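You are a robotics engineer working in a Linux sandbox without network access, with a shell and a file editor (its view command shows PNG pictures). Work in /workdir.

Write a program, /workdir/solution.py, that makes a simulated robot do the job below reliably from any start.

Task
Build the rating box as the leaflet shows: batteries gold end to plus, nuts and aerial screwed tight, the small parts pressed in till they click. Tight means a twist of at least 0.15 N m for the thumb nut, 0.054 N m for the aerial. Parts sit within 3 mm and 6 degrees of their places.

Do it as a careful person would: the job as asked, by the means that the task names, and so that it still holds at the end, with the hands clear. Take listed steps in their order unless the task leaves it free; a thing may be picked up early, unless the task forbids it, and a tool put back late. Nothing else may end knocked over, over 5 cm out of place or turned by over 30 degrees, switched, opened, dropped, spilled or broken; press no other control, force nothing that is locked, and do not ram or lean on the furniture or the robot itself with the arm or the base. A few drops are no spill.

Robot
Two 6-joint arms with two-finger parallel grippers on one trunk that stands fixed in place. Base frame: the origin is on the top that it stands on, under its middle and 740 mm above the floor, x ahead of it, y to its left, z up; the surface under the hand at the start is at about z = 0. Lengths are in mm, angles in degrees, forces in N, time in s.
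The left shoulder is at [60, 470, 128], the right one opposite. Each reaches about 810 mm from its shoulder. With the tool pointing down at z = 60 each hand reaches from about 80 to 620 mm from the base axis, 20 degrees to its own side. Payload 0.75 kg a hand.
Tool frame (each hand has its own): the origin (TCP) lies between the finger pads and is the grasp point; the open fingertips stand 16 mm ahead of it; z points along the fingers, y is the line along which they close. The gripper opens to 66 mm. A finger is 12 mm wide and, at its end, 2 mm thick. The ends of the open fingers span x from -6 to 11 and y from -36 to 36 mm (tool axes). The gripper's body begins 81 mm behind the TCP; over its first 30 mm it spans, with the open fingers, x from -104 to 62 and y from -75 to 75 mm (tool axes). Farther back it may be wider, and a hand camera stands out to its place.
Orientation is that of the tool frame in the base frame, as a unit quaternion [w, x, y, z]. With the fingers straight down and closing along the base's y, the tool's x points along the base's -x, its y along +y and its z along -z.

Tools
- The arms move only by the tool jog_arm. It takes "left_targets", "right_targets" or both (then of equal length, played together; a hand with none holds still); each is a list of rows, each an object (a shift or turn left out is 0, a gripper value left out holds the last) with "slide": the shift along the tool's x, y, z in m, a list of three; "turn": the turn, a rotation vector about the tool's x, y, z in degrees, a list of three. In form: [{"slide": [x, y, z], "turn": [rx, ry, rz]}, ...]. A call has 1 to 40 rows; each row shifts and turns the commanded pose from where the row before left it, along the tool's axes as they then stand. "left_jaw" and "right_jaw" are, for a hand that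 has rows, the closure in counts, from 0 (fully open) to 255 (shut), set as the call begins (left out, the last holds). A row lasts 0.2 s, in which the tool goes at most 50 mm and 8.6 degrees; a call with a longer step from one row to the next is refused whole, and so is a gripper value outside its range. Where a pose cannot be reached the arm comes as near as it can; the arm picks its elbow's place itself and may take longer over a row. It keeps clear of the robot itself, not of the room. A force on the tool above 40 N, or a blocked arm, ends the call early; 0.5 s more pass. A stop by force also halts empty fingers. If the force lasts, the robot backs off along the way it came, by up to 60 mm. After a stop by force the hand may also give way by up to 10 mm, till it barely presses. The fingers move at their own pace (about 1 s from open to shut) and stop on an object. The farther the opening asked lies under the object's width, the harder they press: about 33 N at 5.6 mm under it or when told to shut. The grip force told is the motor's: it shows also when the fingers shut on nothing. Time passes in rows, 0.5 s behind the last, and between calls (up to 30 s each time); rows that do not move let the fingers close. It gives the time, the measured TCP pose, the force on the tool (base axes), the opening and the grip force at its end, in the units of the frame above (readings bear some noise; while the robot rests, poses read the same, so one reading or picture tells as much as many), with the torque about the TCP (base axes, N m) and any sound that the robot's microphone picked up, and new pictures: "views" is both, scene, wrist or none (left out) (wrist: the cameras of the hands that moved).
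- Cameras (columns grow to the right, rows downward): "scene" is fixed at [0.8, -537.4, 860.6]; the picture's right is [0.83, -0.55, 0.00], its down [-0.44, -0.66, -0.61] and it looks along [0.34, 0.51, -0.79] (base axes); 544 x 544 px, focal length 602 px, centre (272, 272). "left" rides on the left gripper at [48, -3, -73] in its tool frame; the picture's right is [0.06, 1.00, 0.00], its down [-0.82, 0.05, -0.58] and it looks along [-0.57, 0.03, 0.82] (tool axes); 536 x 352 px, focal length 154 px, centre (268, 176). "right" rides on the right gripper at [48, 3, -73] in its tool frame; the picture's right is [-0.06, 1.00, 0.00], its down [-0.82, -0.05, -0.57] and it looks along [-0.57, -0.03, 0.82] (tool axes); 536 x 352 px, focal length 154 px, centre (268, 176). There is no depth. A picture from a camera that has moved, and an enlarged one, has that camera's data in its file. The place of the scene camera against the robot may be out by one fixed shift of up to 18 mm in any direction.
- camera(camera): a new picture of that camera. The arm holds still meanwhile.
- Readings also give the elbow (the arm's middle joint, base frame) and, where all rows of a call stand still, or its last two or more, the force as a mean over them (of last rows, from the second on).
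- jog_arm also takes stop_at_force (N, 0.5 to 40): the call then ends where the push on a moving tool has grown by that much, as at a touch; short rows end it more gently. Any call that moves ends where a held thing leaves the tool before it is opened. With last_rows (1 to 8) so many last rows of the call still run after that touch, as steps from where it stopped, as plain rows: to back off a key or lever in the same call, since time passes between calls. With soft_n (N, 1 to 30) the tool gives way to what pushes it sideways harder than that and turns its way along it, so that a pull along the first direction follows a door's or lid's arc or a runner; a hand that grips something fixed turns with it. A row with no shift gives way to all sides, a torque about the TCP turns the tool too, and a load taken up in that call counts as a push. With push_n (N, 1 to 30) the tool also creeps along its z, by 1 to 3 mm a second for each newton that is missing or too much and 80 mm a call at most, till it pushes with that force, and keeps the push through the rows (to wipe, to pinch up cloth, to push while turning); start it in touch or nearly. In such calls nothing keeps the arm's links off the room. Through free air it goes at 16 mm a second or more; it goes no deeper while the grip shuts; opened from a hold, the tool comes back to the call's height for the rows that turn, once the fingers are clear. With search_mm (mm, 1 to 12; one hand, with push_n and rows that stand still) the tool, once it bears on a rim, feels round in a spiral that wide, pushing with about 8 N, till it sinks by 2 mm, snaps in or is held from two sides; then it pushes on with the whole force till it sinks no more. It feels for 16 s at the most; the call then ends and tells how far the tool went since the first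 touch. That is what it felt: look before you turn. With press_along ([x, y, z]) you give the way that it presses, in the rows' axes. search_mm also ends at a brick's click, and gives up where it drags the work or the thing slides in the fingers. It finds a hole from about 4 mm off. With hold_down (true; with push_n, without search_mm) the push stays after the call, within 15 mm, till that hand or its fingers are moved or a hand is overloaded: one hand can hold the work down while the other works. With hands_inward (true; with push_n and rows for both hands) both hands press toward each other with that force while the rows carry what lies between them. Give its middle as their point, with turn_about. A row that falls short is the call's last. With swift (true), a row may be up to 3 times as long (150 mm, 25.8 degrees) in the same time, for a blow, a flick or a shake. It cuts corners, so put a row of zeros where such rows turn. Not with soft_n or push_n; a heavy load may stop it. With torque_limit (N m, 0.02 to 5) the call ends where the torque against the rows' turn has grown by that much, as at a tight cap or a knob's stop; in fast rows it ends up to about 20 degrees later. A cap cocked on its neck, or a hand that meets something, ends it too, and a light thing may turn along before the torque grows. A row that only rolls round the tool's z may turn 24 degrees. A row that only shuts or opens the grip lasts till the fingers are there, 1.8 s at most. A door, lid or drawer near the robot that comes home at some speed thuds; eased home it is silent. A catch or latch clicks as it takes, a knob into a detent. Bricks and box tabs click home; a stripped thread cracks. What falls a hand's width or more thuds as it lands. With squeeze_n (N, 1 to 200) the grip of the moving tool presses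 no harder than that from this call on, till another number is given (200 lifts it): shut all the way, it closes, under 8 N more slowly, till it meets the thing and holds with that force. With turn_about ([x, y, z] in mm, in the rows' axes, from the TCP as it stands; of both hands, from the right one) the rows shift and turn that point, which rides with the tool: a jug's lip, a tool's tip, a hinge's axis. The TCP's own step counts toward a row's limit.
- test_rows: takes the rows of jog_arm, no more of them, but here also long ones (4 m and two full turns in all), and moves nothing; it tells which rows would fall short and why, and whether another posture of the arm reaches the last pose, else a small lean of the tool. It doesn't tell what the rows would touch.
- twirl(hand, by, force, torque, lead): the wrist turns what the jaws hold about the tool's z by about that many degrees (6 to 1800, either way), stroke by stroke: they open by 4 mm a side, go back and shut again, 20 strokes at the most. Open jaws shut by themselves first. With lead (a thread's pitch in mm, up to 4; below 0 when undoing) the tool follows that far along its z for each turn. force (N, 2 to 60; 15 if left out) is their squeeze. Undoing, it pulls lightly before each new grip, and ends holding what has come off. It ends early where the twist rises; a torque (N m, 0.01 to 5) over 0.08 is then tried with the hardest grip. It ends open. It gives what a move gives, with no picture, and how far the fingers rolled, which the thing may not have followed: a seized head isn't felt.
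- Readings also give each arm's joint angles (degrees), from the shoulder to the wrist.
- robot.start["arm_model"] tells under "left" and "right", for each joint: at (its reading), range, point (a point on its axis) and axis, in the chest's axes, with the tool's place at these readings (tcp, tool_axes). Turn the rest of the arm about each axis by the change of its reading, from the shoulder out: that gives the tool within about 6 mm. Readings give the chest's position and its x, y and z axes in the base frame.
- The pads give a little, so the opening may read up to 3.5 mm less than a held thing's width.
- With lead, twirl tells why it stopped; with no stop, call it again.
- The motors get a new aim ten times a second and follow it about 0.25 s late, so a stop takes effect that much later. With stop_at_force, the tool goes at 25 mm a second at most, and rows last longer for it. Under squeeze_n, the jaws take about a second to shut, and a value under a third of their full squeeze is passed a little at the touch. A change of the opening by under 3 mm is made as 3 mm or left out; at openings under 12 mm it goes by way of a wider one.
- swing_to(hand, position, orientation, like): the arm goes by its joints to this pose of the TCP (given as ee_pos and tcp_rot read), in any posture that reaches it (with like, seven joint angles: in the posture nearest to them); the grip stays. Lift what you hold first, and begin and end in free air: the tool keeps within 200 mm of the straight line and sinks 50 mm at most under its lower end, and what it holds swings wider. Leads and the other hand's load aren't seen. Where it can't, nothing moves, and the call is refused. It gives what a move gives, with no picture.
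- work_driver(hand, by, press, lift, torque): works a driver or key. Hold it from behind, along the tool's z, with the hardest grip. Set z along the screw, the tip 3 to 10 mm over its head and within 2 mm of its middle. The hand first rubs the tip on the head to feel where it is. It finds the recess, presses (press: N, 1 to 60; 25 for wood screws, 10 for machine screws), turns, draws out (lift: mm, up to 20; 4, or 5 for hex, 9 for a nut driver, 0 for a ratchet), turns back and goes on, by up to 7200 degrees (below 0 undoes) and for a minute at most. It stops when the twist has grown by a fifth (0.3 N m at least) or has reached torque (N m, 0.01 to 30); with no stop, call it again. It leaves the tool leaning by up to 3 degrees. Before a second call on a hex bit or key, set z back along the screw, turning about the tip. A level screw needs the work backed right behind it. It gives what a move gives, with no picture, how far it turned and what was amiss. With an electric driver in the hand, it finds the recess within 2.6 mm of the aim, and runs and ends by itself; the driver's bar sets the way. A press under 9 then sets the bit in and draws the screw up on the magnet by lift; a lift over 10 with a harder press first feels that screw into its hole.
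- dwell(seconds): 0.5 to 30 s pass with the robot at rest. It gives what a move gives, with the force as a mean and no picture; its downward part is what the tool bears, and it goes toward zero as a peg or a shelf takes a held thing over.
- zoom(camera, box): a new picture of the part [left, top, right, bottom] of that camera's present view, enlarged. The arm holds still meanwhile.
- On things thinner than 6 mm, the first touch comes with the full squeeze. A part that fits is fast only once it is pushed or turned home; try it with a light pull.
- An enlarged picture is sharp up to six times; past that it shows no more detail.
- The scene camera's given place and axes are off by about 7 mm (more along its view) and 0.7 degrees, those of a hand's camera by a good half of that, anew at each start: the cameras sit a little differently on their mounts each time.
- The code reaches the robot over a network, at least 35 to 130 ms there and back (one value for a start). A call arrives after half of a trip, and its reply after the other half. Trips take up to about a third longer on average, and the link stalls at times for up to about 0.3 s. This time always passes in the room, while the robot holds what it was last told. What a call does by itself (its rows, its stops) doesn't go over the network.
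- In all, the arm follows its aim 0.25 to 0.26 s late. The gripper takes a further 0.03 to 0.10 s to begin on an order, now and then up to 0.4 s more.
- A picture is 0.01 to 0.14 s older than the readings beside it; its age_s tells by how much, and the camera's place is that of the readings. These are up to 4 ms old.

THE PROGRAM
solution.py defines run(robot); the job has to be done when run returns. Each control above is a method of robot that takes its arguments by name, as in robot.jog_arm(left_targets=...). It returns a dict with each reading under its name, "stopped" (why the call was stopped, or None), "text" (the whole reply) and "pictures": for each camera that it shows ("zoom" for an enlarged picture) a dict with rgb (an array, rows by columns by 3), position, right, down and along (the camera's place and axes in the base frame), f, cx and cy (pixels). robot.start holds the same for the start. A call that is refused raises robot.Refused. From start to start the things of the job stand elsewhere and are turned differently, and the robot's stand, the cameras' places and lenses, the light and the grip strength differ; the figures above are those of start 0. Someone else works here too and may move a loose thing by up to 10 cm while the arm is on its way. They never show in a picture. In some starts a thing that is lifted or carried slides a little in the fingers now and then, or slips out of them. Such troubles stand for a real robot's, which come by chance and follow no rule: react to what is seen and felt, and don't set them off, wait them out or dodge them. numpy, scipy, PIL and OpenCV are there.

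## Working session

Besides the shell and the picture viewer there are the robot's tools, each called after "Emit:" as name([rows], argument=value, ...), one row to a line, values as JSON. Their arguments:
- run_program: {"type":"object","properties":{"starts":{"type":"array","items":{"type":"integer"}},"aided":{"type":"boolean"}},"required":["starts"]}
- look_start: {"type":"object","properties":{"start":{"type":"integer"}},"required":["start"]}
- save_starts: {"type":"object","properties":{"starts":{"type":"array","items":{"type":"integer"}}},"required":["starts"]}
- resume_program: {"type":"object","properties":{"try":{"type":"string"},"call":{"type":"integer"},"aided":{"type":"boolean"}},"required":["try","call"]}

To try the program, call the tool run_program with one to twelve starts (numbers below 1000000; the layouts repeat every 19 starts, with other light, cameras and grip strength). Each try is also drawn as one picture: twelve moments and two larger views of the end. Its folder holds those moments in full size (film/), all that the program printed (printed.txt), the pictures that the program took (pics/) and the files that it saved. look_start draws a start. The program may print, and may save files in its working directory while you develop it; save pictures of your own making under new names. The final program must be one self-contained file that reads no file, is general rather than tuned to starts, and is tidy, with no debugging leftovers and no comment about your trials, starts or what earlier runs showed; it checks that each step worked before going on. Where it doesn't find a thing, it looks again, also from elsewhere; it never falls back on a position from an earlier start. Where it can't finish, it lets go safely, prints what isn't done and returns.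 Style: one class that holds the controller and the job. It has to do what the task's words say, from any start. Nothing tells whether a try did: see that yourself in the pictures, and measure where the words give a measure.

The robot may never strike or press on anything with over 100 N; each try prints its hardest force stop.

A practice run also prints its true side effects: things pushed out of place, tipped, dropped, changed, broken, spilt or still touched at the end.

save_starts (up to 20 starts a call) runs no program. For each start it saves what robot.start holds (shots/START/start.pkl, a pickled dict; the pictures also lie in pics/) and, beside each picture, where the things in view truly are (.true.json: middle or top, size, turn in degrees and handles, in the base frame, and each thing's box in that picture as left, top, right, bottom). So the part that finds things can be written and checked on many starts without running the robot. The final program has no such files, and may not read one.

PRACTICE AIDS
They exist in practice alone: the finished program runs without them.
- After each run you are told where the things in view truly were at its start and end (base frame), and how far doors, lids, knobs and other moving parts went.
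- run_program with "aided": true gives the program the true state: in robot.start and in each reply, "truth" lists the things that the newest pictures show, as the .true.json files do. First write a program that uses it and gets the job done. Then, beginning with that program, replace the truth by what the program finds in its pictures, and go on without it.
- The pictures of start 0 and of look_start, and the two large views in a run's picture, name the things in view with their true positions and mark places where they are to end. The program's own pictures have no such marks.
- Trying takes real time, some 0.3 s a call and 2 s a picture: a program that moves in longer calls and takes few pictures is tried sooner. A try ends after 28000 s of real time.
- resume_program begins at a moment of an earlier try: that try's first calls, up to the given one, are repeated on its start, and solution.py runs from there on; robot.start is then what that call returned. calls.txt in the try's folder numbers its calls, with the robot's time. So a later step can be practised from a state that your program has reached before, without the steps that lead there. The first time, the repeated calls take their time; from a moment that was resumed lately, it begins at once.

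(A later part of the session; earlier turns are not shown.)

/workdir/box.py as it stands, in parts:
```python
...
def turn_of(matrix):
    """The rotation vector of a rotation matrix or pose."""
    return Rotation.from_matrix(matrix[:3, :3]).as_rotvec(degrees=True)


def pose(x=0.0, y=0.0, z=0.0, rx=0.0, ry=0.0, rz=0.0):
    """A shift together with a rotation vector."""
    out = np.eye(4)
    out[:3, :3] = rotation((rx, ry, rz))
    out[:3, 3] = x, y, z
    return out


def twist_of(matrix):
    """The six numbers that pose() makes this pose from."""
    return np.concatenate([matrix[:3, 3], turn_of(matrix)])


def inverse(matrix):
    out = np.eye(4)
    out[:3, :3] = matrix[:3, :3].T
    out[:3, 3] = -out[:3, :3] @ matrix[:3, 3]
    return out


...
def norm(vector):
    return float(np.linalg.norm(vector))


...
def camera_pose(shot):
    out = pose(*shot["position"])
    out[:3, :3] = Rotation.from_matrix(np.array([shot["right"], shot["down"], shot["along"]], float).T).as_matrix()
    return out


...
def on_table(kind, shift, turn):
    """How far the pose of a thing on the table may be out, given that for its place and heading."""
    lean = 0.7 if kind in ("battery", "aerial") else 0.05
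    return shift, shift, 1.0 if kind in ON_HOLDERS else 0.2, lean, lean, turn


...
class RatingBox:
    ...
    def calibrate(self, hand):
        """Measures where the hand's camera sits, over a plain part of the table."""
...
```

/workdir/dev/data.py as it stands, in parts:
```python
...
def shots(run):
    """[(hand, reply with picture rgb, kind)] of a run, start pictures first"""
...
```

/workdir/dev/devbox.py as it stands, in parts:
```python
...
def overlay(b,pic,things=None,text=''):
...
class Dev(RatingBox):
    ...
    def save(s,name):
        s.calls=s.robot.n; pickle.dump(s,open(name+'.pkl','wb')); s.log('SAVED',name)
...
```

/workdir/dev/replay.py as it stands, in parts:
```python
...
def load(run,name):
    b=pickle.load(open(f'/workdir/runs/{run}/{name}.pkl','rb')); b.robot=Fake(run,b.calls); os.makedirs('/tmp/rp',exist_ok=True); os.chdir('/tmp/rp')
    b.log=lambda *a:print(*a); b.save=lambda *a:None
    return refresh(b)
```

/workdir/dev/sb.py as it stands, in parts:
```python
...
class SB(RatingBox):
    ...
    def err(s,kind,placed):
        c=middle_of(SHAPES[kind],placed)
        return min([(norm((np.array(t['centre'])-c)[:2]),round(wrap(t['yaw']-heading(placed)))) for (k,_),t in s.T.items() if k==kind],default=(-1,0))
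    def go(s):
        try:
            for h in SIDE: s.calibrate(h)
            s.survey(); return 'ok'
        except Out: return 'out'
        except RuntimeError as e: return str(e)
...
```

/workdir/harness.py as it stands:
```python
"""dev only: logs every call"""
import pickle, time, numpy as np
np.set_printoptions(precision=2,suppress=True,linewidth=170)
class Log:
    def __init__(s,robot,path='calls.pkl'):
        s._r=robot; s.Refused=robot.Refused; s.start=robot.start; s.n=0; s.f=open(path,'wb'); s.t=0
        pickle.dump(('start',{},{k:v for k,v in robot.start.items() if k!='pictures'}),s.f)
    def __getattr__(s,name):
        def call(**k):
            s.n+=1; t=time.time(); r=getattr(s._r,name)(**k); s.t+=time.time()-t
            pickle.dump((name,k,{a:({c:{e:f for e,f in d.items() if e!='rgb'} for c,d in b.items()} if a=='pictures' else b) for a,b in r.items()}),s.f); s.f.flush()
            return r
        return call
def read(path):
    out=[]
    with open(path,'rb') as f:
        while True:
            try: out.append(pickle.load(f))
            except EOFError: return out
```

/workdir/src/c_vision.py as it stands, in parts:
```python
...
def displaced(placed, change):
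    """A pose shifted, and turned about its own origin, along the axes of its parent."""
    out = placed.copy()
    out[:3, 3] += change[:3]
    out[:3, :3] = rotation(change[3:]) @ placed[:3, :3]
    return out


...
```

```bash
cd /workdir; cat > /tmp/d87.py <<'E'
import sys; sys.path[:0]=['/workdir/dev']
from sb import *
run='064_start87'
for o in (10.3,9.5,9.2):
  for h in SIDE:
    b=SB(run); b.set_jaws=lambda hh,x,**k: setattr(b.arms[hh],'opening',o if x<20 else 65.9)
    try: b.calibrate(h); print(o,h,'ok', np.round(twist_of(inverse(b.arms[h].given_mount)@b.arms[h].camera.pose),1))
    except Out: print(o,h,'out')
class V(SB):
    def set_jaws(s,h,o,**k): s.arms[h].opening=10.3 if o<20 else 65.9
    def shoot(s,hand,box=None):
        arm=s.arms[hand]
        print(hand,box,[(os.path.basename(d['file']),round(norm((camera_pose(d)@inverse(arm.given_mount)-s.goal)[:3,3])),round(norm(turn_of(camera_pose(d)@inverse(arm.given_mount)@inverse(s.goal))))) for d in s.shots[:3]])
        return super().shoot(hand,box)
    def measure_mount(s,p):
        r=super().measure_mount(p); print('mount',r); return r
b=V(run); print(b.go())
E
python /tmp/d87.py
```

```text
10.3 left ok [-0.8 -7.5 -3.8  0.1  0.8  0.2]
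10.3 right ok [ 1.1 -1.2  3.4  0.  -0.5 -0.2]
9.5 left ok [-0.8 -7.4 -3.7  0.1  0.8  0.2]
9.5 right out
9.2 left ok [-0.7 -7.4 -3.7  0.1  0.8  0.2]
9.2 right out
left [134, 100, 402, 276] [('004_zoom.png', 1, 1), ('006_zoom.png', 2, 1), ('010_zoom.png', 798, 7)]
left [134, 100, 402, 276] [('006_zoom.png', 2, 1), ('010_zoom.png', 798, 7), ('012_zoom.png', 797, 7)]
mount True
right [134, 100, 402, 276] [('010_zoom.png', 2, 0), ('012_zoom.png', 3, 0), ('014_zoom.png', 525, 7)]
right [134, 100, 402, 276] [('012_zoom.png', 3, 0), ('014_zoom.png', 525, 7), ('017_zoom.png', 520, 26)]
mount True
left [148, 0, 388, 158] [('014_zoom.png', 6, 1), ('017_zoom.png', 59, 25), ('019_zoom.png', 244, 26)]
left [148, 0, 388, 158] [('017_zoom.png', 12, 4), ('019_zoom.png', 237, 6), ('022_zoom.png', 246, 27)]
left [148, 0, 388, 158] [('019_zoom.png', 14, 6), ('022_zoom.png', 61, 27), ('024_zoom.png', 150, 37)]
left [148, 0, 388, 158] [('022_zoom.png', 13, 5), ('024_zoom.png', 106, 12), ('026_zoom.png', 279, 13)]
left [148, 0, 388, 158] [('024_zoom.png', 14, 5), ('026_zoom.png', 194, 5), ('030_zoom.png', 426, 12)]
left [148, 0, 388, 158] [('026_zoom.png', 16, 5), ('030_zoom.png', 258, 12), ('032_zoom.png', 287, 33)]
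right [148, 0, 388, 158] [('030_zoom.png', 5, 1), ('032_zoom.png', 52, 21), ('035_zoom.png', 254, 21)]
right [148, 0, 388, 158] [('032_zoom.png', 15, 9), ('035_zoom.png', 251, 9), ('037_zoom.png', 260, 31)]
right [148, 0, 388, 158] [('035_zoom.png', 14, 9), ('037_zoom.png', 70, 31), ('039_zoom.png', 146, 40)]
right [148, 0, 388, 158] [('037_zoom.png', 10, 7), ('039_zoom.png', 96, 16), ('042_zoom.png', 258, 15)]
right [148, 0, 388, 158] [('039_zoom.png', 13, 6), ('042_zoom.png', 173, 6), ('046_zoom.png', 524, 87)]
right [148, 0, 388, 158] [('042_zoom.png', 15, 6), ('046_zoom.png', 392, 87), ('048_zoom.png', 401, 86)]
left [148, 0, 388, 158] [('046_zoom.png', 278, 8), ('048_zoom.png', 294, 7), ('062_zoom.png', 379, 9)]
out
```

```bash
cd /workdir; cat > /tmp/d87.py <<'E'
import sys; sys.path[:0]=['/workdir/dev']
from sb import *
run='064_start87'
class V(SB):
    def set_jaws(s,h,o,**k): s.arms[h].opening=10.3 if o<20 else 65.9
    def spot(s,pic,th,*a,**k):
        r=super().spot(pic,th,*a,**k)
        if th.kind in('chassis','hood'): print(' ',pic.n,pic.hand,th.kind,[(round(float(a),2),np.round(s.err(th.kind,p)).tolist()) for a,p in r[:3]])
        return r
    def track(s,pic,th,*a):
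        r=super().track(pic,th,*a)
        if th.kind in('chassis','hood'): print('   track',pic.n,th.kind,r,np.round(s.err(th.kind,th.pose)), np.round(twist_of(th.pose),1))
        return r
b=V(run); print(b.go())
for (k,c),t in b.T.items():
    if k in('chassis','hood'): print(k,c,t['yaw'])
E
python /tmp/d87.py; ls shots/87 shots/11
```

```text
  4 left chassis [(0.83, [12.0, -6.0]), (0.82, [12.0, -6.0]), (0.7, [47.0, 173.0])]
   track 4 chassis 0.7986833542477689 [12. -6.] [301.3 -70.4  -0.   -0.   -0.  -86.1]
  4 left hood []
   track 5 chassis 0.8207802997376584 [25. -3.] [286.4 -72.   -0.   -0.   -0.  -89.4]
  5 left hood [(0.61, [36.0, -1.0]), (0.59, [133.0, -174.0]), (0.56, [214.0, -179.0])]
   track 6 chassis None [25. -3.] [286.4 -72.   -0.   -0.   -0.  -89.4]
  6 left hood [(0.52, [174.0, 1.0]), (0.51, [265.0, -180.0])]
   track 7 chassis None [25. -3.] [286.4 -72.   -0.   -0.   -0.  -89.4]
  7 left hood []
   track 8 chassis None [25. -3.] [286.4 -72.   -0.   -0.   -0.  -89.4]
  8 left hood []
   track 9 chassis None [25. -3.] [286.4 -72.   -0.   -0.   -0.  -89.4]
  9 left hood []
   track 10 chassis 0.7703686722671971 [27. -2.] [284.5 -77.7  -0.   -0.   -0.  -90.2]
  10 right hood []
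   track 11 chassis 0.740687125127205 [31. -1.] [279.8 -77.7  -0.    0.   -0.  -91.3]
  11 right hood [(0.61, [39.0, 0.0]), (0.52, [54.0, 2.0]), (0.52, [108.0, -168.0])]
   track 12 chassis 0.0 [31. -1.] [279.8 -77.7  -0.    0.   -0.  -91.3]
  12 right hood [(0.57, [152.0, -151.0]), (0.55, [99.0, -116.0]), (0.48, [111.0, -109.0])]
   track 13 chassis 0.7947047605378018 [33.  0.] [278.1 -78.7  -0.    0.   -0.  -92.1]
  13 right hood []
   track 14 chassis None [33.  0.] [278.1 -78.7  -0.    0.   -0.  -92.1]
  14 right hood []
   track 15 chassis None [33.  0.] [278.1 -78.7  -0.    0.   -0.  -92.1]
  15 right hood []
out
chassis (np.float64(311.0), np.float64(-77.0), np.float64(33.0)) -92.0
hood (np.float64(440.0), np.float64(-80.0), np.float64(28.0)) -90.0
shots/11:
pics
start.pkl

shots/87:
pics
start.pkl
```

```bash
cd /workdir; cat dev/devbox.py | head -30; ls -t /tmp/*.txt /tmp/*.log 2>/dev/null | head; diff <(cat src_bak9/[a-z]_*.py) box.py | head -150
```

```text
"""dev only: logging subclass, checkpoints"""
import sys; sys.path[:0]=['/workdir']
import re, pickle, os, time, traceback
from box import *
from harness import Log
from PIL import Image, ImageDraw
def overlay(b,pic,things=None,text=''):
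    im=(255*(pic.rgb.clip(0,255)/255)**.75).astype(np.uint8)
    im[cv2.morphologyEx(pic.free.astype(np.uint8),cv2.MORPH_GRADIENT,np.ones((2,2)))>0]=(0,200,255)
    eye=pic.camera[:3,3]
    for t in things or b.known():
        W=b.where(t); L=outline(t.shape,carry(inverse(W),eye),max(.3,3*norm(W[:3,3]-eye)/pic.focus)); P=carry(W,L[:,:3])
        if not len(P) or not in_view(pic,P).any(): continue
        r,c,i=pixel_at(pic.free,project(pic,P[~b.blocked(pic,P,t,W)])); im[r[i],c[i]]=(255,0,255)
    im=Image.fromarray(im); ImageDraw.Draw(im).text((3,3),text,fill=(255,255,0)); return im
KIND={'rating box chassis':'chassis','circuit board':'board','rating box hood':'hood','radio module':'radio','thumb nut':'nut','volume knob':'knob','lamp lens':'lens'}
kind_of=lambda n:KIND.get(n,n.split()[0])
class Dev(RatingBox):
    npic=0; keep=False; truth=()
    def __getstate__(s): return {k:v for k,v in s.__dict__.items() if k not in('robot','pic')}
    def log(s,*a):
        with open('log.txt','a') as f: print(s.robot.n,*a,file=f)
    def save(s,name):
        s.calls=s.robot.n; pickle.dump(s,open(name+'.pkl','wb')); s.log('SAVED',name)
    def take_in(s,reply):
        s.reply=reply
        if reply['stopped'] or reply.get('heard') or 'strokes' in reply: s.log('REPLY',reply['stopped'],reply.get('heard'),reply.get('fingers rolled',''))
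        r=super().take_in(reply)
        return r
    def shoot(s,hand,box=None):
/tmp/sball.txt
/tmp/b.txt
/tmp/a.txt
/tmp/p2.txt
/tmp/p1.txt
595a596
>     gleaming = ramp(saturation, 0.42, 0.54) * ramp(light, 0.95, 1.15)
602,603c603,604
<         "orange": band(-16, -7 + 3 * shaded, 4) * vivid * ramp(light * (1 + shaded), 0.5, 0.8),
<         "yellow": band(8, 22, 4) * vivid * ramp(light * (1 + shaded), 0.7, 1.1),
---
>         "orange": np.maximum(band(-16, -7 + 3 * shaded, 4) * vivid * ramp(light * (1 + shaded), 0.5, 0.8), band(-17, -9, 3) * gleaming),
>         "yellow": np.maximum(band(8, 22, 4) * vivid * ramp(light * (1 + shaded), 0.7, 1.1), band(8, 22, 2.5) * gleaming),
795c796
<     reach = max(7, int(picture.focus * (16 / picture.camera[2, 3] - 0.025)))
---
>     reach = max(7, int(picture.focus * (max(16, width - 10) / picture.camera[2, 3] - 0.025)))  # its middle may be a hole
804c805
<     while len(guesses) < 4 and scores.max() > 0.55:
---
>     while len(guesses) < (8 if length > 200 else 4) and scores.max() > 0.55:
807c808
<         near = np.linalg.norm(cells - cells[cell], axis=1) < max(0.8 * width, 0.3 * length)
---
>         near = np.linalg.norm(cells - cells[cell], axis=1) < min(max(0.8 * width, 0.3 * length), 26)
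1032c1033
<         """Finds where a camera sits on its hand, from pictures of the fingers at different openings."""
---
>         """Finds where a camera sits on its hand, from pictures of the fingers wide open and nearly shut."""
1047c1048,1049
<         for reach, (picture, opening) in [(5, pictures[0]), (5, pictures[1])] * 2 + [(2, each) for each in pictures]:
---
>         shares = []
>         for reach, (picture, opening) in zip((5, 5, 2, 2), pictures[:1] * 3 + pictures[1:]):
1052c1054,1055
<         return fit.share > 0.6
---
>             shares.append(fit.share)
>         return min(shares[-2:]) > 0.7
1382c1385
<             if self.measure_mount(pictures):
---
>             if self.measure_mount(pictures[::-1]):
1401,1404c1404,1405
<                 found = self.spot(picture, thing, laid_out(thing.kind), self.open_table(picture))
<                 if found and found[0][0] > 0.76:
<                     self.put(thing, None, found[0][1], on_table(thing.kind, 30, 5))
<             if thing.pose is not None and not self.holder(thing):
---
>                 self.make_out(picture, thing)
>             elif not self.holder(thing):
1407a1409,1418
>     def make_out(self, picture, thing):
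>         """Looks for a large thing anywhere in a picture, and keeps the first guess that its edges bear out."""
>         for score, guess in self.spot(picture, thing, laid_out(thing.kind), self.open_table(picture))[:3]:
>             before = self.snapshot()
>             self.put(thing, None, guess, on_table(thing.kind, 30, 5))
>             if score > 0.7 and score + (self.track(picture, thing) or 0) > 1.6:
>                 return
>             thing.pose = None
>             self.restore(before)
> 
1977c1988
<             entered = measure(surely_low)[1]
---
>             entered = self.clicked if thing.kind == "radio" else measure(surely_low)[1]  # the radio hides its own plug
```

```bash
cd /workdir; python - <<'E'
from PIL import Image
ims=[Image.open(f'runs/064_start87/pics/{n}_zoom.png') for n in ('014','017','030','032')]
w,h=ims[0].size
o=Image.new('RGB',(2*w,2*h))
for i,im in enumerate(ims): o.paste(im,((i%2)*w,(i//2)*h))
o.save('v/a.png')
E
```

```text
(no output)
```

View /workdir/v/a.png

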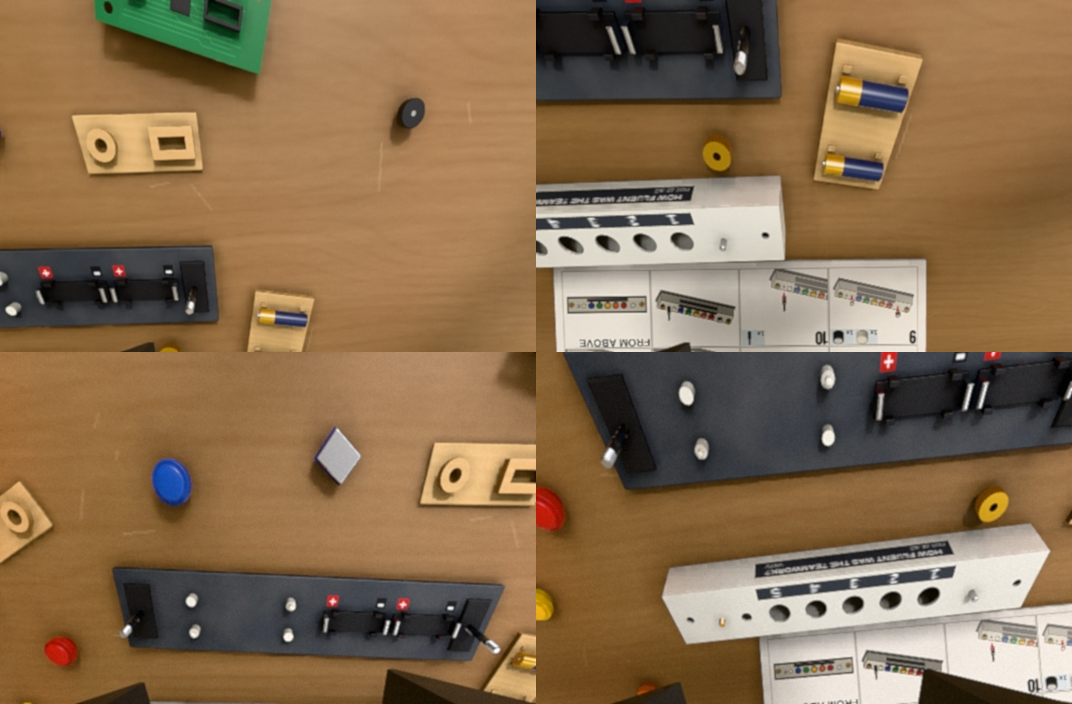

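```bash
cd /workdir; grep -n "start87\|start80\|start78" /tmp/sball.txt /tmp/a.txt /tmp/b.txt | cut -c1-250; cat > /tmp/d87.py <<'E'
import sys; sys.path[:0]=['/workdir/dev']
from sb import *
run='064_start87'
ims=[]
class V(SB):
    def set_jaws(s,h,o,**k): s.arms[h].opening=10.3 if o<20 else 65.9
    def overview(s,hand,*a):
        p=super().overview(hand,*a); arm=s.arms[hand]
        print(p.n,hand,'err',np.round(arm.errors,1),'cam',np.round(twist_of(inverse(arm.given_mount)@arm.camera.pose),1))
        if p.n in(4,5,10,11): ims.append(overlay(s,p))
        return p
b=V(run); print(b.go())
w,h=ims[0].size
o=Image.new('RGB',(2*w,2*h))
for i,im in enumerate(ims): o.paste(im,((i%2)*w,(i//2)*h))
o.save('v/a.png')
E
python /tmp/d87.py | cut -c1-250
```

```text
/tmp/sball.txt:1:064_start78 ok 4c0.85/7 5h0.97/5 MISS12:orange 
/tmp/sball.txt:2:064_start80 ok 4c0.89/0 5h0.95/8 
/tmp/sball.txt:60:065_start78 ok 4c0.83/6 5h0.98/4 MISS12:orange 
/tmp/sball.txt:62:065_start80 ok 4c0.88/1 5h0.95/5 
/tmp/sball.txt:69:064_start87 ok 4c0.80/12 4c0.88/33 5h0.96/23 
4 left err [-0.   0.1  0.   0.5  2.5  0.1 -0.   0.   0.   0.   0.1  0.   0.   0.   0.   0.   0.   0.   0.2 -0.3  0.2] cam [-0.8 -7.5 -3.8  0.1  0.8  0.2]
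5 left err [-0.1  0.   0.1  0.6  2.8 -3.5  0.   0.   0.   0.   0.2 -0.3  0.   0.   0.   0.1  0.3  0.   0.5 -0.3  2.7] cam [-0.8 -7.4 -3.8  0.2  0.8  0.2]
6 left err [-0.1  0.   0.1  0.6  2.8 -3.5  0.   0.   0.   0.   0.1 -0.2  0.   0.   0.   0.1  0.3  0.   0.5 -0.3  2.7] cam [-0.8 -7.4 -3.8  0.2  0.8  0.2]
7 left err [-0.1  0.   0.1  0.6  2.8 -3.5  0.   0.   0.   0.   0.1 -0.2  0.   0.   0.   0.1  0.3  0.   0.5 -0.3  2.7] cam [-0.8 -7.4 -3.8  0.2  0.8  0.2]
8 left err [-0.1  0.   0.1  0.6  2.8 -3.5  0.   0.   0.   0.   0.1 -0.1  0.   0.   0.   0.1  0.3  0.   0.5 -0.3  2.7] cam [-0.8 -7.4 -3.8  0.2  0.8  0.2]
9 left err [-0.1  0.   0.1  0.6  2.8 -3.5  0.   0.   0.   0.   0.1 -0.1  0.   0.   0.   0.1  0.3  0.   0.5 -0.3  2.7] cam [-0.8 -7.4 -3.8  0.2  0.8  0.2]
10 right err [ 0.3 -0.  -0.1  0.8 -0.2 -5.3  0.  -0.  -0.   0.  -0.  -0.1  0.  -0.  -0.   0.  -0.   0.  -0.8  3.   0.9] cam [ 1.1 -1.2  3.4 -0.  -0.5 -0.2]
11 right err [ 0.4  0.   0.1  1.4 -0.6 -4.6  0.   0.  -0.   0.2 -0.2 -0.5  0.  -0.   0.   0.6 -0.6  0.  -0.6  2.2  4.3] cam [ 1.1 -1.1  3.4  0.1 -0.5 -0.2]
12 right err [ 0.4  0.   0.1  1.4 -0.6 -4.6  0.   0.  -0.   0.1 -0.2 -0.3  0.  -0.   0.   0.6 -0.6  0.  -0.6  2.2  4.3] cam [ 1.1 -1.1  3.4  0.1 -0.5 -0.2]
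13 right err [ 0.6  0.2  0.2 -0.1  0.3 -3.6  0.   0.1  0.1 -1.2  1.1 -0.3  0.  -0.1  0.1  1.9 -1.   0.  -1.6  2.   3.4] cam [ 1.1 -0.9  3.4  0.2 -0.5 -0.2]
14 right err [ 0.6  0.2  0.2 -0.1  0.3 -3.6  0.   0.   0.1 -1.   0.9 -0.2  0.  -0.1  0.1  1.9 -1.   0.  -1.6  2.   3.4] cam [ 1.1 -0.9  3.4  0.2 -0.5 -0.2]
15 right err [ 0.6  0.2  0.2 -0.1  0.3 -3.6  0.   0.   0.  -0.7  0.6 -0.1  0.  -0.1  0.1  1.9 -1.   0.  -1.6  2.   3.4] cam [ 1.1 -0.9  3.4  0.2 -0.5 -0.2]
out
```

View /workdir/v/a.png

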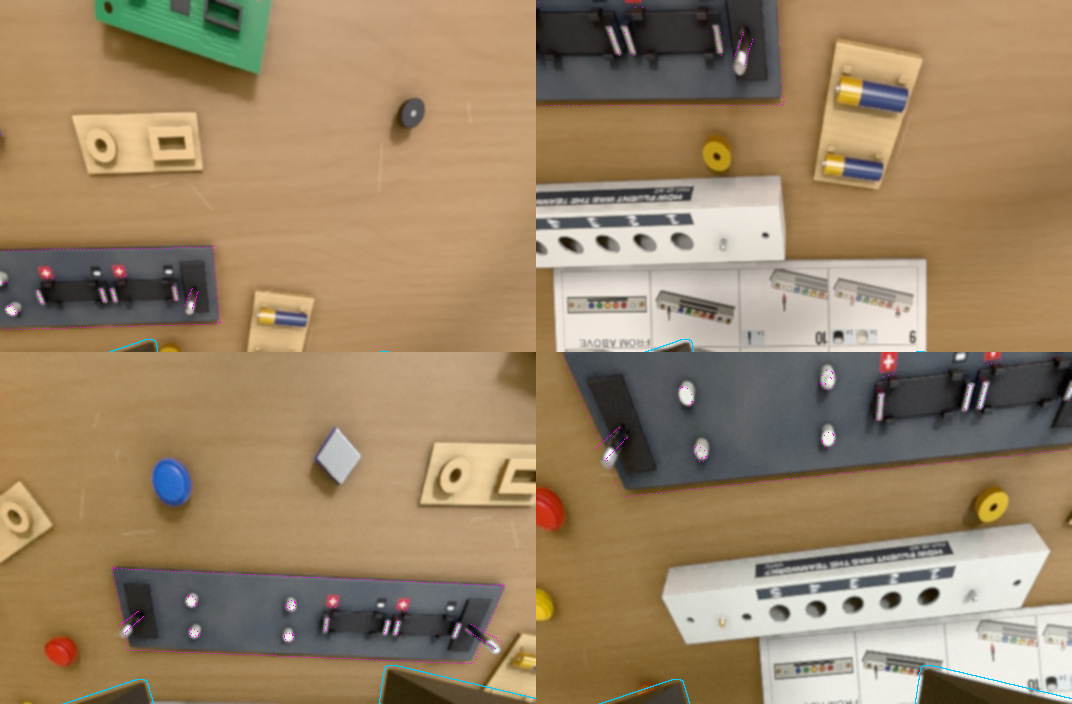

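```bash
cd /workdir; sed -n '/^def table_guesses/,/^def [a-z_]*(/p' src/c_vision.py; cat > /tmp/d87.py <<'E'
import sys; sys.path[:0]=['/workdir/dev']
from sb import *
run='064_start87'
ims=[]
class V(SB):
    def set_jaws(s,h,o,**k): s.arms[h].opening=10.3 if o<20 else 65.9
    def match(s,pic,th,placed,*a):
        r=super().match(pic,th,placed,*a)
        if th.kind=='hood' and pic.n in(5,11) and r is not None:
            print('     match',pic.n,th.kind,np.round(s.err(th.kind,placed)),round(r.score,2),round(r.share,2),round(getattr(r,'seen',0),2),np.round(getattr(r,'change',0),1), np.sqrt(np.diag(a[0])).round(1))
            if abs(s.err(th.kind,placed)[1])<20 and s.err(th.kind,placed)[0]<45 and hasattr(r,'change'):
                old=th.pose; th.pose=displaced(placed,r.change); ims.append(overlay(s,pic,[th])); th.pose=old
        return r
b=V(run); print(b.go())
w,h=ims[0].size
o=Image.new('RGB',(2*w,2*h))
for i,im in enumerate(ims[:4]): o.paste(im,((i%2)*w,(i//2)*h))
o.save('v/a.png')
E
python /tmp/d87.py | cut -c1-250
```

```text
def table_guesses(picture, kind, rest, allowed, surround):
    """The poses on the table at which the picture is most like this thing, lying as in rest."""
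    pattern = pattern_from_above(SHAPES[kind], rest)
    own = pattern.points[pattern.colours >= 0]
    width, length = np.sort(np.ptp(own[:, :2], axis=0))
    step = np.clip(width / 5, 3.0, 16.0)
    spins = kind in ROUND and abs(rest[2, 2]) > 0.99
    yaw_step = 360.0 if spins else math.degrees(2 * step / length)
    middle = own.mean(0)
    cells = np.mgrid[TABLE_X[0]:TABLE_X[1]:step, TABLE_Y[0]:TABLE_Y[1]:step, 0:1].reshape(3, -1).T
    rows, columns, inside = pixel_at(allowed, project(picture, cells + (0, 0, middle[2])))
    reach = max(7, int(picture.focus * (max(16, width - 10) / picture.camera[2, 3] - 0.025)))  # its middle may be a hole
    coloured = cv2.dilate(picture.colours[COLOURS.index(OWN_COLOUR[kind])] * allowed, np.ones((reach, reach)))
    cells = cells[inside & allowed[rows, columns] & (coloured[rows, columns] > 0.5)]
    if not len(cells):
        return []
    yaws = np.arange(0, 360, yaw_step)
    turned = [(pattern.points - middle * (1, 1, 0)) @ rotation((0, 0, yaw)).T for yaw in yaws]
    scores = np.array([likeness(picture, pattern, cells[:, None] + points, surround) for points in turned])
    guesses = []
    while len(guesses) < (8 if length > 200 else 4) and scores.max() > 0.55:
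        yaw, cell = np.unravel_index(scores.argmax(), scores.shape)
        guesses.append(pose(*cells[cell], rz=yaws[yaw]) @ pose(*-middle[:2]) @ rest)
        near = np.linalg.norm(cells - cells[cell], axis=1) < min(max(0.8 * width, 0.3 * length), 26)
        scores[np.ix_(np.abs(wrap(yaws - yaws[yaw])) < 50, near)] = 0
    return [(guess, (0.6 * step, 0.6 * step, 0, 0, 0, 0 if spins else 0.6 * yaw_step)) for guess in guesses]


# ---------------------------------------------------------------- the room as a map of heights

GRID_ORIGIN, GRID_STEP, GRID_SIZE = np.array([-200.0, -760.0]), 2.0, (560, 760)
GAPS = (0, 2, 4, 8, 14, 24)  # the sideways clearances that are told apart


def cells_of(points):
     match 5 hood [58.  3.] 0.63 0.3 0.8 [ 5.2 -0.8 -4.1  0.   0.2  1.2] [6.6 6.6 2.1 0.2 0.3 2.3]
     match 5 hood [67. -1.] 0.64 0.29 0.8 [ 3.8 -7.9 -1.7  0.   0.  -1.4] [6.6 6.6 2.  0.2 0.3 2.3]
     match 5 hood [ 124. -177.] 0.72 0.35 0.6 [15.6 -8.4  0.9  0.1  0.  -2.9] [6.6 6.6 2.3 0.2 0.3 2.3]
     match 5 hood [ 146. -177.] 0.68 0.35 0.59 [ 7.8 -3.6  6.8 -0.1 -0.4 -2. ] [6.6 6.6 2.3 0.2 0.3 2.3]
     match 5 hood [42.  6.] 0.71 0.44 0.78 [ 5.1  1.8 -3.   0.2  0.2  7. ] [6.6 6.6 2.1 0.2 0.3 2.3]
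     match 5 hood [ 208. -177.] 0.69 0.33 0.6 [15.6 -2.6 -1.  -0.1  0.   2.8] [6.6 6.6 2.3 0.2 0.3 2.3]
     match 5 hood [ 171. -177.] 0.66 0.31 0.59 [10.7 -4.6  2.4  0.  -0.1 -1.7] [6.6 6.6 2.3 0.2 0.3 2.3]
     match 11 hood [58. -1.] 0.69 0.42 1.0 [18.9  8.8  0.5  0.1 -0.1 -1.2] [6.6 6.6 1.7 0.1 0.1 2.3]
     match 11 hood [ 53. 176.] 0.65 0.21 1.0 [ 6.7 -1.7 -4.8 -0.   0.1 -1.2] [6.6 6.6 1.7 0.1 0.1 2.3]
     match 11 hood [62.  3.] 0.6 0.33 0.95 [16.2  6.9 -4.1 -0.   0.2  2. ] [6.6 6.6 1.7 0.1 0.1 2.3]
     match 11 hood [ 110. -165.] 0.66 0.27 0.59 [-4.3  2.3 -2.4 -0.1  0.1  2.8] [6.6 6.6 1.8 0.1 0.1 2.3]
     match 11 hood [ 279. -150.] 0.68 0.24 0.5 [ 2.9  1.1  2.5  0.1 -0.1  0.1] [6.6 6.6 1.9 0.1 0.1 2.3]
     match 11 hood [ 245. -150.] 0.65 0.21 0.54 [-1.4  5.6  1.6  0.  -0.1  0.7] [6.6 6.6 1.8 0.1 0.1 2.3]
     match 11 hood [72. -1.] 0.63 0.26 1.0 [13.4 11.2  4.7 -0.  -0.2 -3.5] [6.6 6.6 1.7 0.1 0.1 2.3]
     match 11 hood [  76. -177.] 0.54 0.25 0.98 [19.6 -7.9  1.4 -0.  -0.  -0.3] [6.6 6.6 1.7 0.1 0.1 2.3]
out
```

View /workdir/v/a.png

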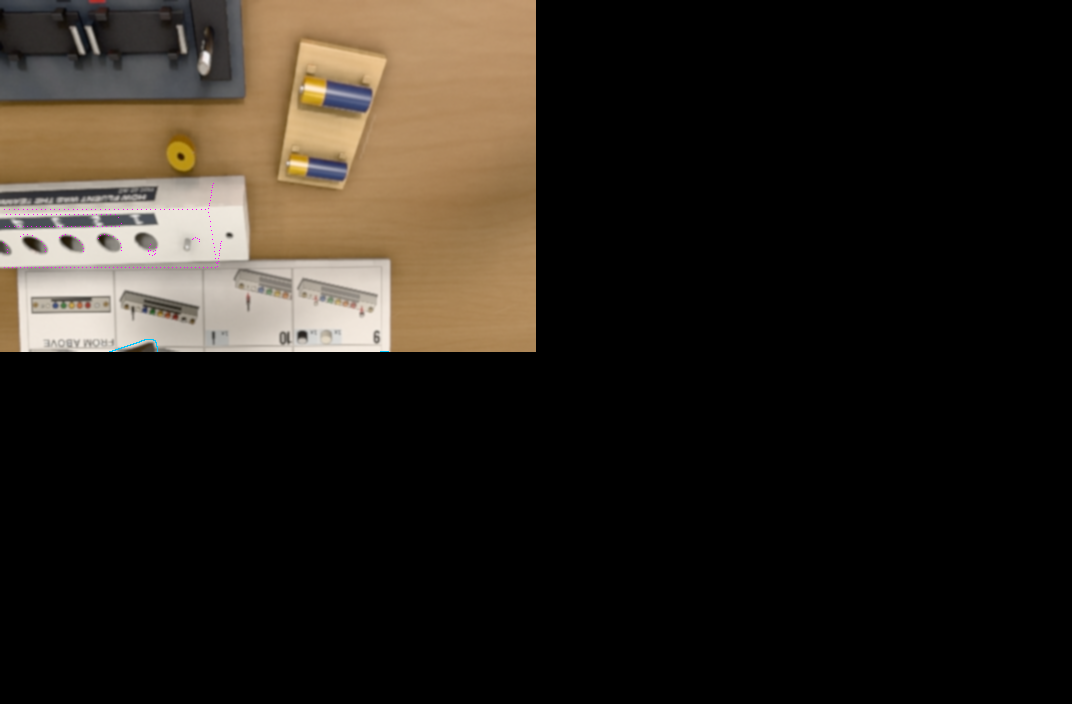

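```bash
cd /workdir; ls runs/064_start87/film; cat > /tmp/d87.py <<'E'
import sys; sys.path[:0]=['/workdir/dev']
from sb import *
run='064_start87'
for n in (87,11):
    for f in glob.glob(f'/workdir/shots/{n}/pics/*scene*.true.json'):
        d=json.load(open(f)); d=d if isinstance(d,list) else d.get('things',d)
        print(n,[(t['name'],t['centre'],t['yaw']) for t in d if 'box' in t['name'] or 'board' in t['name']])
class V(SB):
    def set_jaws(s,h,o,**k): s.arms[h].opening=10.3 if o<20 else 65.9
    def make_out(s,pic,th):
        if th.kind=='chassis':
            s.put(th,None,pose(311,-77,0,rz=-92),on_table('chassis',1,1))
            print('forced',s.track(pic,th))
        else: super().make_out(pic,th)
    def track(s,pic,th,*a):
        r=super().track(pic,th,*a)
        if th.kind in('chassis','hood') and r is not None: print('   track',pic.n,th.kind,round(r,2),np.round(s.err(th.kind,th.pose)),np.round(s.arms[pic.hand].errors,1))
        return r
b=V(run); print(b.go())
E
python /tmp/d87.py | cut -c1-250
```

```text
00_0s.png
01_68s.png
02_112s.png
03_182s.png
04_296s.png
05_460s.png
06_642s.png
07_885s.png
08_1093s.png
09_1349s.png
10_1578s.png
11_1868s.png
87 [('rating box chassis', [311.0, -77.0, 33.0], -92.0), ('circuit board', [135.0, 97.0, 22.0], -105.0), ('rating box hood', [440.0, -80.0, 28.0], -90.0)]
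11 [('rating box chassis', [311.0, -77.0, 33.0], -92.0), ('circuit board', [135.0, 97.0, 22.0], -105.0), ('rating box hood', [440.0, -80.0, 28.0], -90.0)]
   track 4 chassis 0.79 [ 1. -3.] [-0.5  0.2 -0.  -0.2  1.7 -3.6 -0.   0.  -0.  -0.   0.1 -0.1  0.   0.1 -0.  -0.   0.   0.  10.3 -1.7  1.1]
forced 0.794748939947959
   track 5 chassis 0.78 [ 1. -3.] [-0.6  0.2 -0.  -0.1  1.8 -3.8 -0.   0.  -0.   0.   0.1 -0.2  0.   0.1 -0.   0.1  0.1  0.  11.4 -1.8  2.3]
   track 5 hood 0.93 [ 5. -1.] [-0.1  0.1  0.  -1.9  1.1 -5.1  0.  -0.  -0.  -0.1 -0.  -0.3  0.   0.  -0.   0.1 -0.4  0.   2.9  0.5  2.6]
   track 10 chassis 0.88 [ 1. -1.] [  1.1  -0.1   0.1  -4.2  -3.1  -4.8   0.   -0.    0.   -0.2  -0.2  -0.1   0.   -0.    0.   -0.1  -0.    0.  -15.1   2.2  -1.7]
   track 11 chassis 0.89 [ 1. -1.] [  1.3  -0.1   0.   -4.5  -3.   -4.5   0.1  -0.   -0.   -0.2  -0.3   0.    0.   -0.    0.   -0.2  -0.4   0.  -16.3   2.9  -2.6]
   track 11 hood 0.97 [1. 0.] [  1.1   0.    0.1  -4.   -3.1  -4.2   0.    0.    0.   -0.2  -0.3   0.    0.   -0.    0.   -0.1  -0.3   0.  -12.8   2.6  -3.3]
   track 12 chassis 0.75 [ 1. -1.] [  1.1   0.1   0.1  -4.1  -3.1  -4.3   0.    0.    0.   -0.1  -0.1  -0.2   0.   -0.    0.   -0.1  -0.3   0.  -12.8   2.6  -3.3]
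   track 12 hood 0.95 [ 2. -1.] [  0.9   0.1  -0.3  -3.8  -3.4  -4.9   0.   -0.   -0.    0.1   0.   -0.2   0.    0.2  -0.1  -0.1   0.    0.  -15.6  -3.2  -1.5]
   track 13 chassis 0.92 [ 1. -1.] [  0.9   0.1  -0.3  -3.9  -3.5  -4.9   0.   -0.   -0.   -0.1  -0.1  -0.2   0.    0.2  -0.1   0.2   0.3   0.  -15.6  -3.2  -1.4]
ok
```

```bash
cd /workdir; sed -n '/^def fit_edges/,/^def table_guesses/p' src/c_vision.py; grep -n '"chassis"' -A12 src/b_shapes.py | head -60
```

```text
def fit_edges(picture, edges, origin, spread, change, reaches):
    """Refines a displacement about an origin, searching ever nearer round the edges (as outline gives them).

    The result holds the displacement, what the edges tell about it in information form,
    and the share that fits, in which short edges count for more than their length.
    """
    for reach in reaches:
        moved = displaced(pose(*origin), change)
        points = carry(moved, edges[:, :3] - origin)
        normals, offsets, clearness = edge_offsets(picture, points, edges[:, 3:6] @ moved[:3, :3].T, reach)
        clearness *= in_view(picture, points)
        local = carry(inverse(picture.camera), points)
        pull = np.column_stack([normals, -(normals * local[:, :2]).sum(1) / local[:, 2]])
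        pull = (pull * picture.focus / local[:, 2:]) @ picture.camera[:3, :3].T
        effects = np.hstack([pull, np.radians(np.cross(points - moved[:3, 3], pull))])
        wanted = offsets + effects @ change
        noise = max(0.6, reach / 3.5)
        for _ in range(3):
            weights = clearness / (noise ** 2 + (wanted - effects @ change) ** 2)
            certainty, evidence = effects.T @ (weights[:, None] * effects), effects.T @ (weights * wanted)
            change = spread @ np.linalg.solve(np.eye(6) + certainty @ spread, evidence)
    numbers = edges[:, 6].astype(int)
    fits = np.minimum(2 * clearness, 1) * ramp(np.abs(wanted - effects @ change), 1.8, 0.6)
    share = np.average(fits, weights=(np.bincount(numbers)[numbers] + 10) ** -0.5)
    return SimpleNamespace(change=change, certainty=certainty, evidence=evidence, share=share, extent=np.ptp(points, axis=0).max())


def placed_edges(placed, edges):
    return np.column_stack([carry(placed, edges[:, :3]), edges[:, 3:6] @ placed[:3, :3].T, edges[:, 6]])


def table_guesses(picture, kind, rest, allowed, surround):
188:    "chassis": [block("dark", (-172, 172), (-36, 36), (0, DECK))]
189-    + [block("dark", about(x, 11.8), (-24.5, 24.5), (DECK, 12.2), "") for x in STUDS]
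190-    + [drum("metal", 3.0, (12, 64.2), "v", (x, 0)) for x in STUDS]
191-    + [drum("pale", 4.1, (DECK, 20), "tv", (x, y)) for x in (16, 104) for y in (-14, 14)]
192-    + [drum("pale", 2.0, (20, 26), "v", at) for at in ((16, -14), (104, 14))]
193-    + [block("metal", about(x + end, 1.35), (-6.05, 6.05), (DECK, 24.4), "t") for x in CELLS for end in (-27.4, 27.4)]
194-    + [block("red", about(x + 21.1, 4.4), about(-16.2, 4.4), on(DECK), "t") for x in CELLS],
195-    "hood": [block("pale", (-167.2, 167.2), (-28.1, 28.1), (0, ROOF))]
196-    + [drum("dark", 10.1, on(ROOF), "h", (x, ROW)) for x in BUTTON_HOLES]
197-    + [drum("dark", 3.3, on(ROOF), "h", (x, 0)) for x in STUDS]
198-    + [drum("dark", 4.6, on(ROOF), "h", (LENS_HOLE, ROW)),
199-       drum("brass", 2.5, (ROOF, 53), "v", (AERIAL_STUD, ROW)),
200-       drum("metal", 2.85, (ROOF, 55), "tv", (KNOB_SHAFT, ROW)),
--
226:OWN_COLOUR = {"chassis": "dark", "hood": "pale", "board": "green", "battery": "blue", "radio": "pale",
227-              "buzzer": "dark", "nut": "brass", "knob": "dark", "lens": "pale", "aerial": "dark",
228-              **{colour: colour for colour in BUTTON_COLOURS}}
229:LARGE = ("chassis", "hood", "board")
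230-ROUND = ("battery", "buzzer", "nut", "knob", "lens", "aerial") + BUTTON_COLOURS
231:KINDS = ("chassis", "hood", "board", "battery", "battery", "radio", "buzzer", "nut", "nut") + BUTTON_COLOURS + ("knob", "lens", "aerial")
232-ON_HOLDERS = ("board", "battery", "aerial")
233-LAID_OUT = {"board": pose(z=18), "battery": pose(z=15, ry=90), "lens": pose(z=20, rx=180),
234-            "aerial": pose(z=4)}
235-
236-# How each thing is held: the height on it of the point between the pads, and that point in the tool's frame.
237-HOLDS = {"hood": (31, (2, 0, 2)), "board": (1, (3, 0, 11)), "battery": (0, (3, 0, 12.5)), "radio": (11, (3, 0, 11.5)),
238-         "buzzer": (10, (3, 0, 11)), "nut": (12.6, (1, 0, 8)), "knob": (10, (3, 0, 10)), "lens": (12.5, (3, 0, 15)),
239-         "aerial": (24, (1.3, 0, 12)), **{colour: (16, (3, 0, 14)) for colour in BUTTON_COLOURS}}
240-# How far above its seat each part first meets its base, and how far above it a loose part comes to rest once it is in.
241-ENTRIES = {"battery": (10.5, 5.5), "board": (6, 0), "radio": (6, 3.5), "buzzer": (5.5, 1), "hood": (15, 0), "nut": (11.2, 7),
242-           "knob": (11.5, 1), "lens": (5.2, 1), "aerial": (9.3, 3), **{colour: (11, 2) for colour in BUTTON_COLOURS}}
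243-SURELY_IN = {"aerial": 2.5, "radio": 1.8}  # heights under which these are in; above them it takes a search to tell
--
321:    if kind in ("chassis", "hood"):
322-        return [pose()]
323-    shape = SHAPES[kind]
324-    volumes = [np.prod(solid.high - solid.low) for solid in shape]
325-    middle = np.average([(solid.low + solid.high) / 2 for solid in shape], 0, volumes)
326-    leans = np.radians(np.arange(181))
327-    rests = laid_out(kind) + [resting(kind, pose(rx=130))] * (kind == "lens")
328-    for axis in (0, 1) if kind == "radio" else (0,):
329-        points = np.vstack([corners(solid.low, solid.high) for solid in shape]) - middle
330-        heights = (np.outer(np.sin(leans), points[:, axis]) - np.outer(np.cos(leans), points[:, 2])).max(1)
331-        padded = np.pad(heights, 1, "reflect")
332-        for lean in np.flatnonzero((heights < padded[:-2]) & (heights <= padded[2:])):
333-            rest = resting(kind, pose(rx=lean) if axis else pose(ry=lean))
--
357:STEPS = ([("battery", "chassis", pose(x, 0, 20.8, ry=90)) for x in CELLS]
358:         + [("board", "chassis", pose(60, 0, 20)), ("radio", "board", pose(RADIO_SOCKET, 0, 2)),
359:            ("buzzer", "board", pose(BUZZER_SOCKET, 0, 2.6)), ("hood", "chassis", pose(z=DECK))]
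360-         + [("nut", "hood", pose(x, 0, ROOF)) for x in STUDS]
361-         + [(colour, "hood", pose(x, ROW, ROOF - 11)) for colour, x in zip(BUTTON_COLOURS, BUTTON_HOLES)]
362-         + [("knob", "hood", pose(KNOB_SHAFT, ROW, ROOF + 0.6)), ("lens", "hood", pose(LENS_HOLE, ROW, ROOF - 5.2)),
363-            ("aerial", "hood", pose(AERIAL_STUD, ROW, ROOF))])
```

```bash
cd /workdir; cut -c1-200 /tmp/sball.txt
```

```text
064_start78 ok 4c0.85/7 5h0.97/5 MISS12:orange 
064_start80 ok 4c0.89/0 5h0.95/8 
051_start0 ok 4c0.93/5 5h0.99/11 
051_start1 ok 4c0.92/14 5h0.97/8 MISS12:radio 
051_start2 ok 4c0.89/6 5h0.95/6 
051_start3 ok 4c0.92/9 5h0.97/11 
051_start12 ok 4c0.90/17 5h0.98/16 
051_start13 ok 4c0.93/16 5h0.96/19 
051_start14 ok 4c0.94/12 5h0.99/11 
051_start15 ok 4c0.95/4 5h0.97/10 
051_start16 ok 4c0.91/8 10h0.99/28 
051_start17 ok 4c0.89/5 5h0.98/1 MISS12:battery 
051_start18 ok 5c0.87/18 5h0.98/2 MISS12:battery 
051_start19 ok 4c0.89/3 11h0.99/9 
052_start20 out 4c0.92/8 5h0.96/5 MISS12:radio 
052_start21 ok 4c0.86/4 5h0.98/6 
052_start22 ok 4c0.93/10 5h0.95/11 MISS12:battery,yellow MISS24:yellow 
052_start25 ok 4c0.86/8 4h0.96/6 MISS12:aerial 
052_start31 ok 4c0.66/89 4c0.76/153R 5c0.92/16 5h0.99/20 
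052_start32 ok 4c0.91/17 5h0.93/18 
052_start33 ok 4c0.89/11 5h0.99/11 
052_start34 ok 4c0.89/4 5h0.97/7 
052_start35 ok 4c0.92/11 10h1.00/16 
052_start36 ok 4c0.93/1 5h0.99/0 
052_start37 ok 5c0.90/13 5h0.99/1 
052_start38 ok 4c0.94/2 5h0.98/16 
056_start39 ok 4c0.92/9 5h0.98/6 MISS12:radio 
056_start40 ok 4c0.83/7 5h0.98/4 
056_start41 ok 4c0.92/14 5h0.96/12 
056_start42 out 4c0.91/6 5h0.93/4 MISS12:knob 
056_start43 ok 4c0.93/7 11h0.98/12 
056_start45 ok 4c0.94/10 5h0.99/11 
056_start46 ok 4c0.93/15 11h0.99/22 
056_start47 ok 4c0.94/6 5h0.95/6 
056_start48 ok 4c0.88/6 5h0.95/11 
056_start49 ok 4c0.92/30 11h0.98/18 
057_start52 ok 4c0.95/10 5h0.99/11 
056_start55 ok 4c0.93/4 5h0.98/2 
063_start56 ok 5c0.91/7 5h0.98/2 
063_start57 ok 4c0.93/5 5h0.99/9 
063_start58 ok 4c0.93/18 5h0.97/10 MISS12:radio 
063_start59 ok 4c0.89/11 5h0.94/6 
058_start60 ok 4c0.93/22 5h0.95/15 
063_start61 ok 4c0.87/8 5h0.98/8 
063_start62 ok 4c0.93/7 5h0.96/6 
063_start63 ok 4c0.82/7 4h0.96/7 MISS12:aerial 
058_start64 ok 4c0.90/7 5h0.99/13 
063_start65 ok 4c0.93/13 11h0.99/20 
058_start66 ok 4c0.92/8 5h0.96/6 
063_start67 ok 4c0.93/11 5h0.99/14 
058_start68 ok 4c0.92/28 5h0.96/18 
058_start69 ok 4c0.94/17 5h0.97/14 
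058_start70 ok 4c0.92/15 5h0.93/18 
063_start71 ok 4c0.92/11 5h0.99/10 
058_start72 ok 4c0.87/3 5h0.97/7 
058_start73 ok 4c0.91/6 10h0.99/21 
063_start74 ok 4c0.91/3 5h0.99/1 
063_start76 ok 4c0.94/11 5h0.99/14 
064_start77 ok 4c0.93/12 5h0.96/7 MISS12:radio 
065_start78 ok 4c0.83/6 5h0.98/4 MISS12:orange 
064_start79 ok 4c0.90/11 5h0.97/10 MISS12:battery 
065_start80 ok 4c0.88/1 5h0.95/5 
064_start81 ok 4c0.92/8 5h0.96/5 
064_start82 ok 4c0.86/3 4h0.96/5 MISS12:aerial 
064_start83 ok 4c0.90/2 5h1.00/11 
064_start84 ok 4c0.94/13 11h0.98/15 
064_start85 ok 4c0.91/5 5h0.95/9 
064_start86 ok 4c0.93/8 11h0.97/5 
064_start87 ok 4c0.80/12 4c0.88/33 5h0.96/23 
064_start88 ok 4c0.92/19 5h0.97/17 
```

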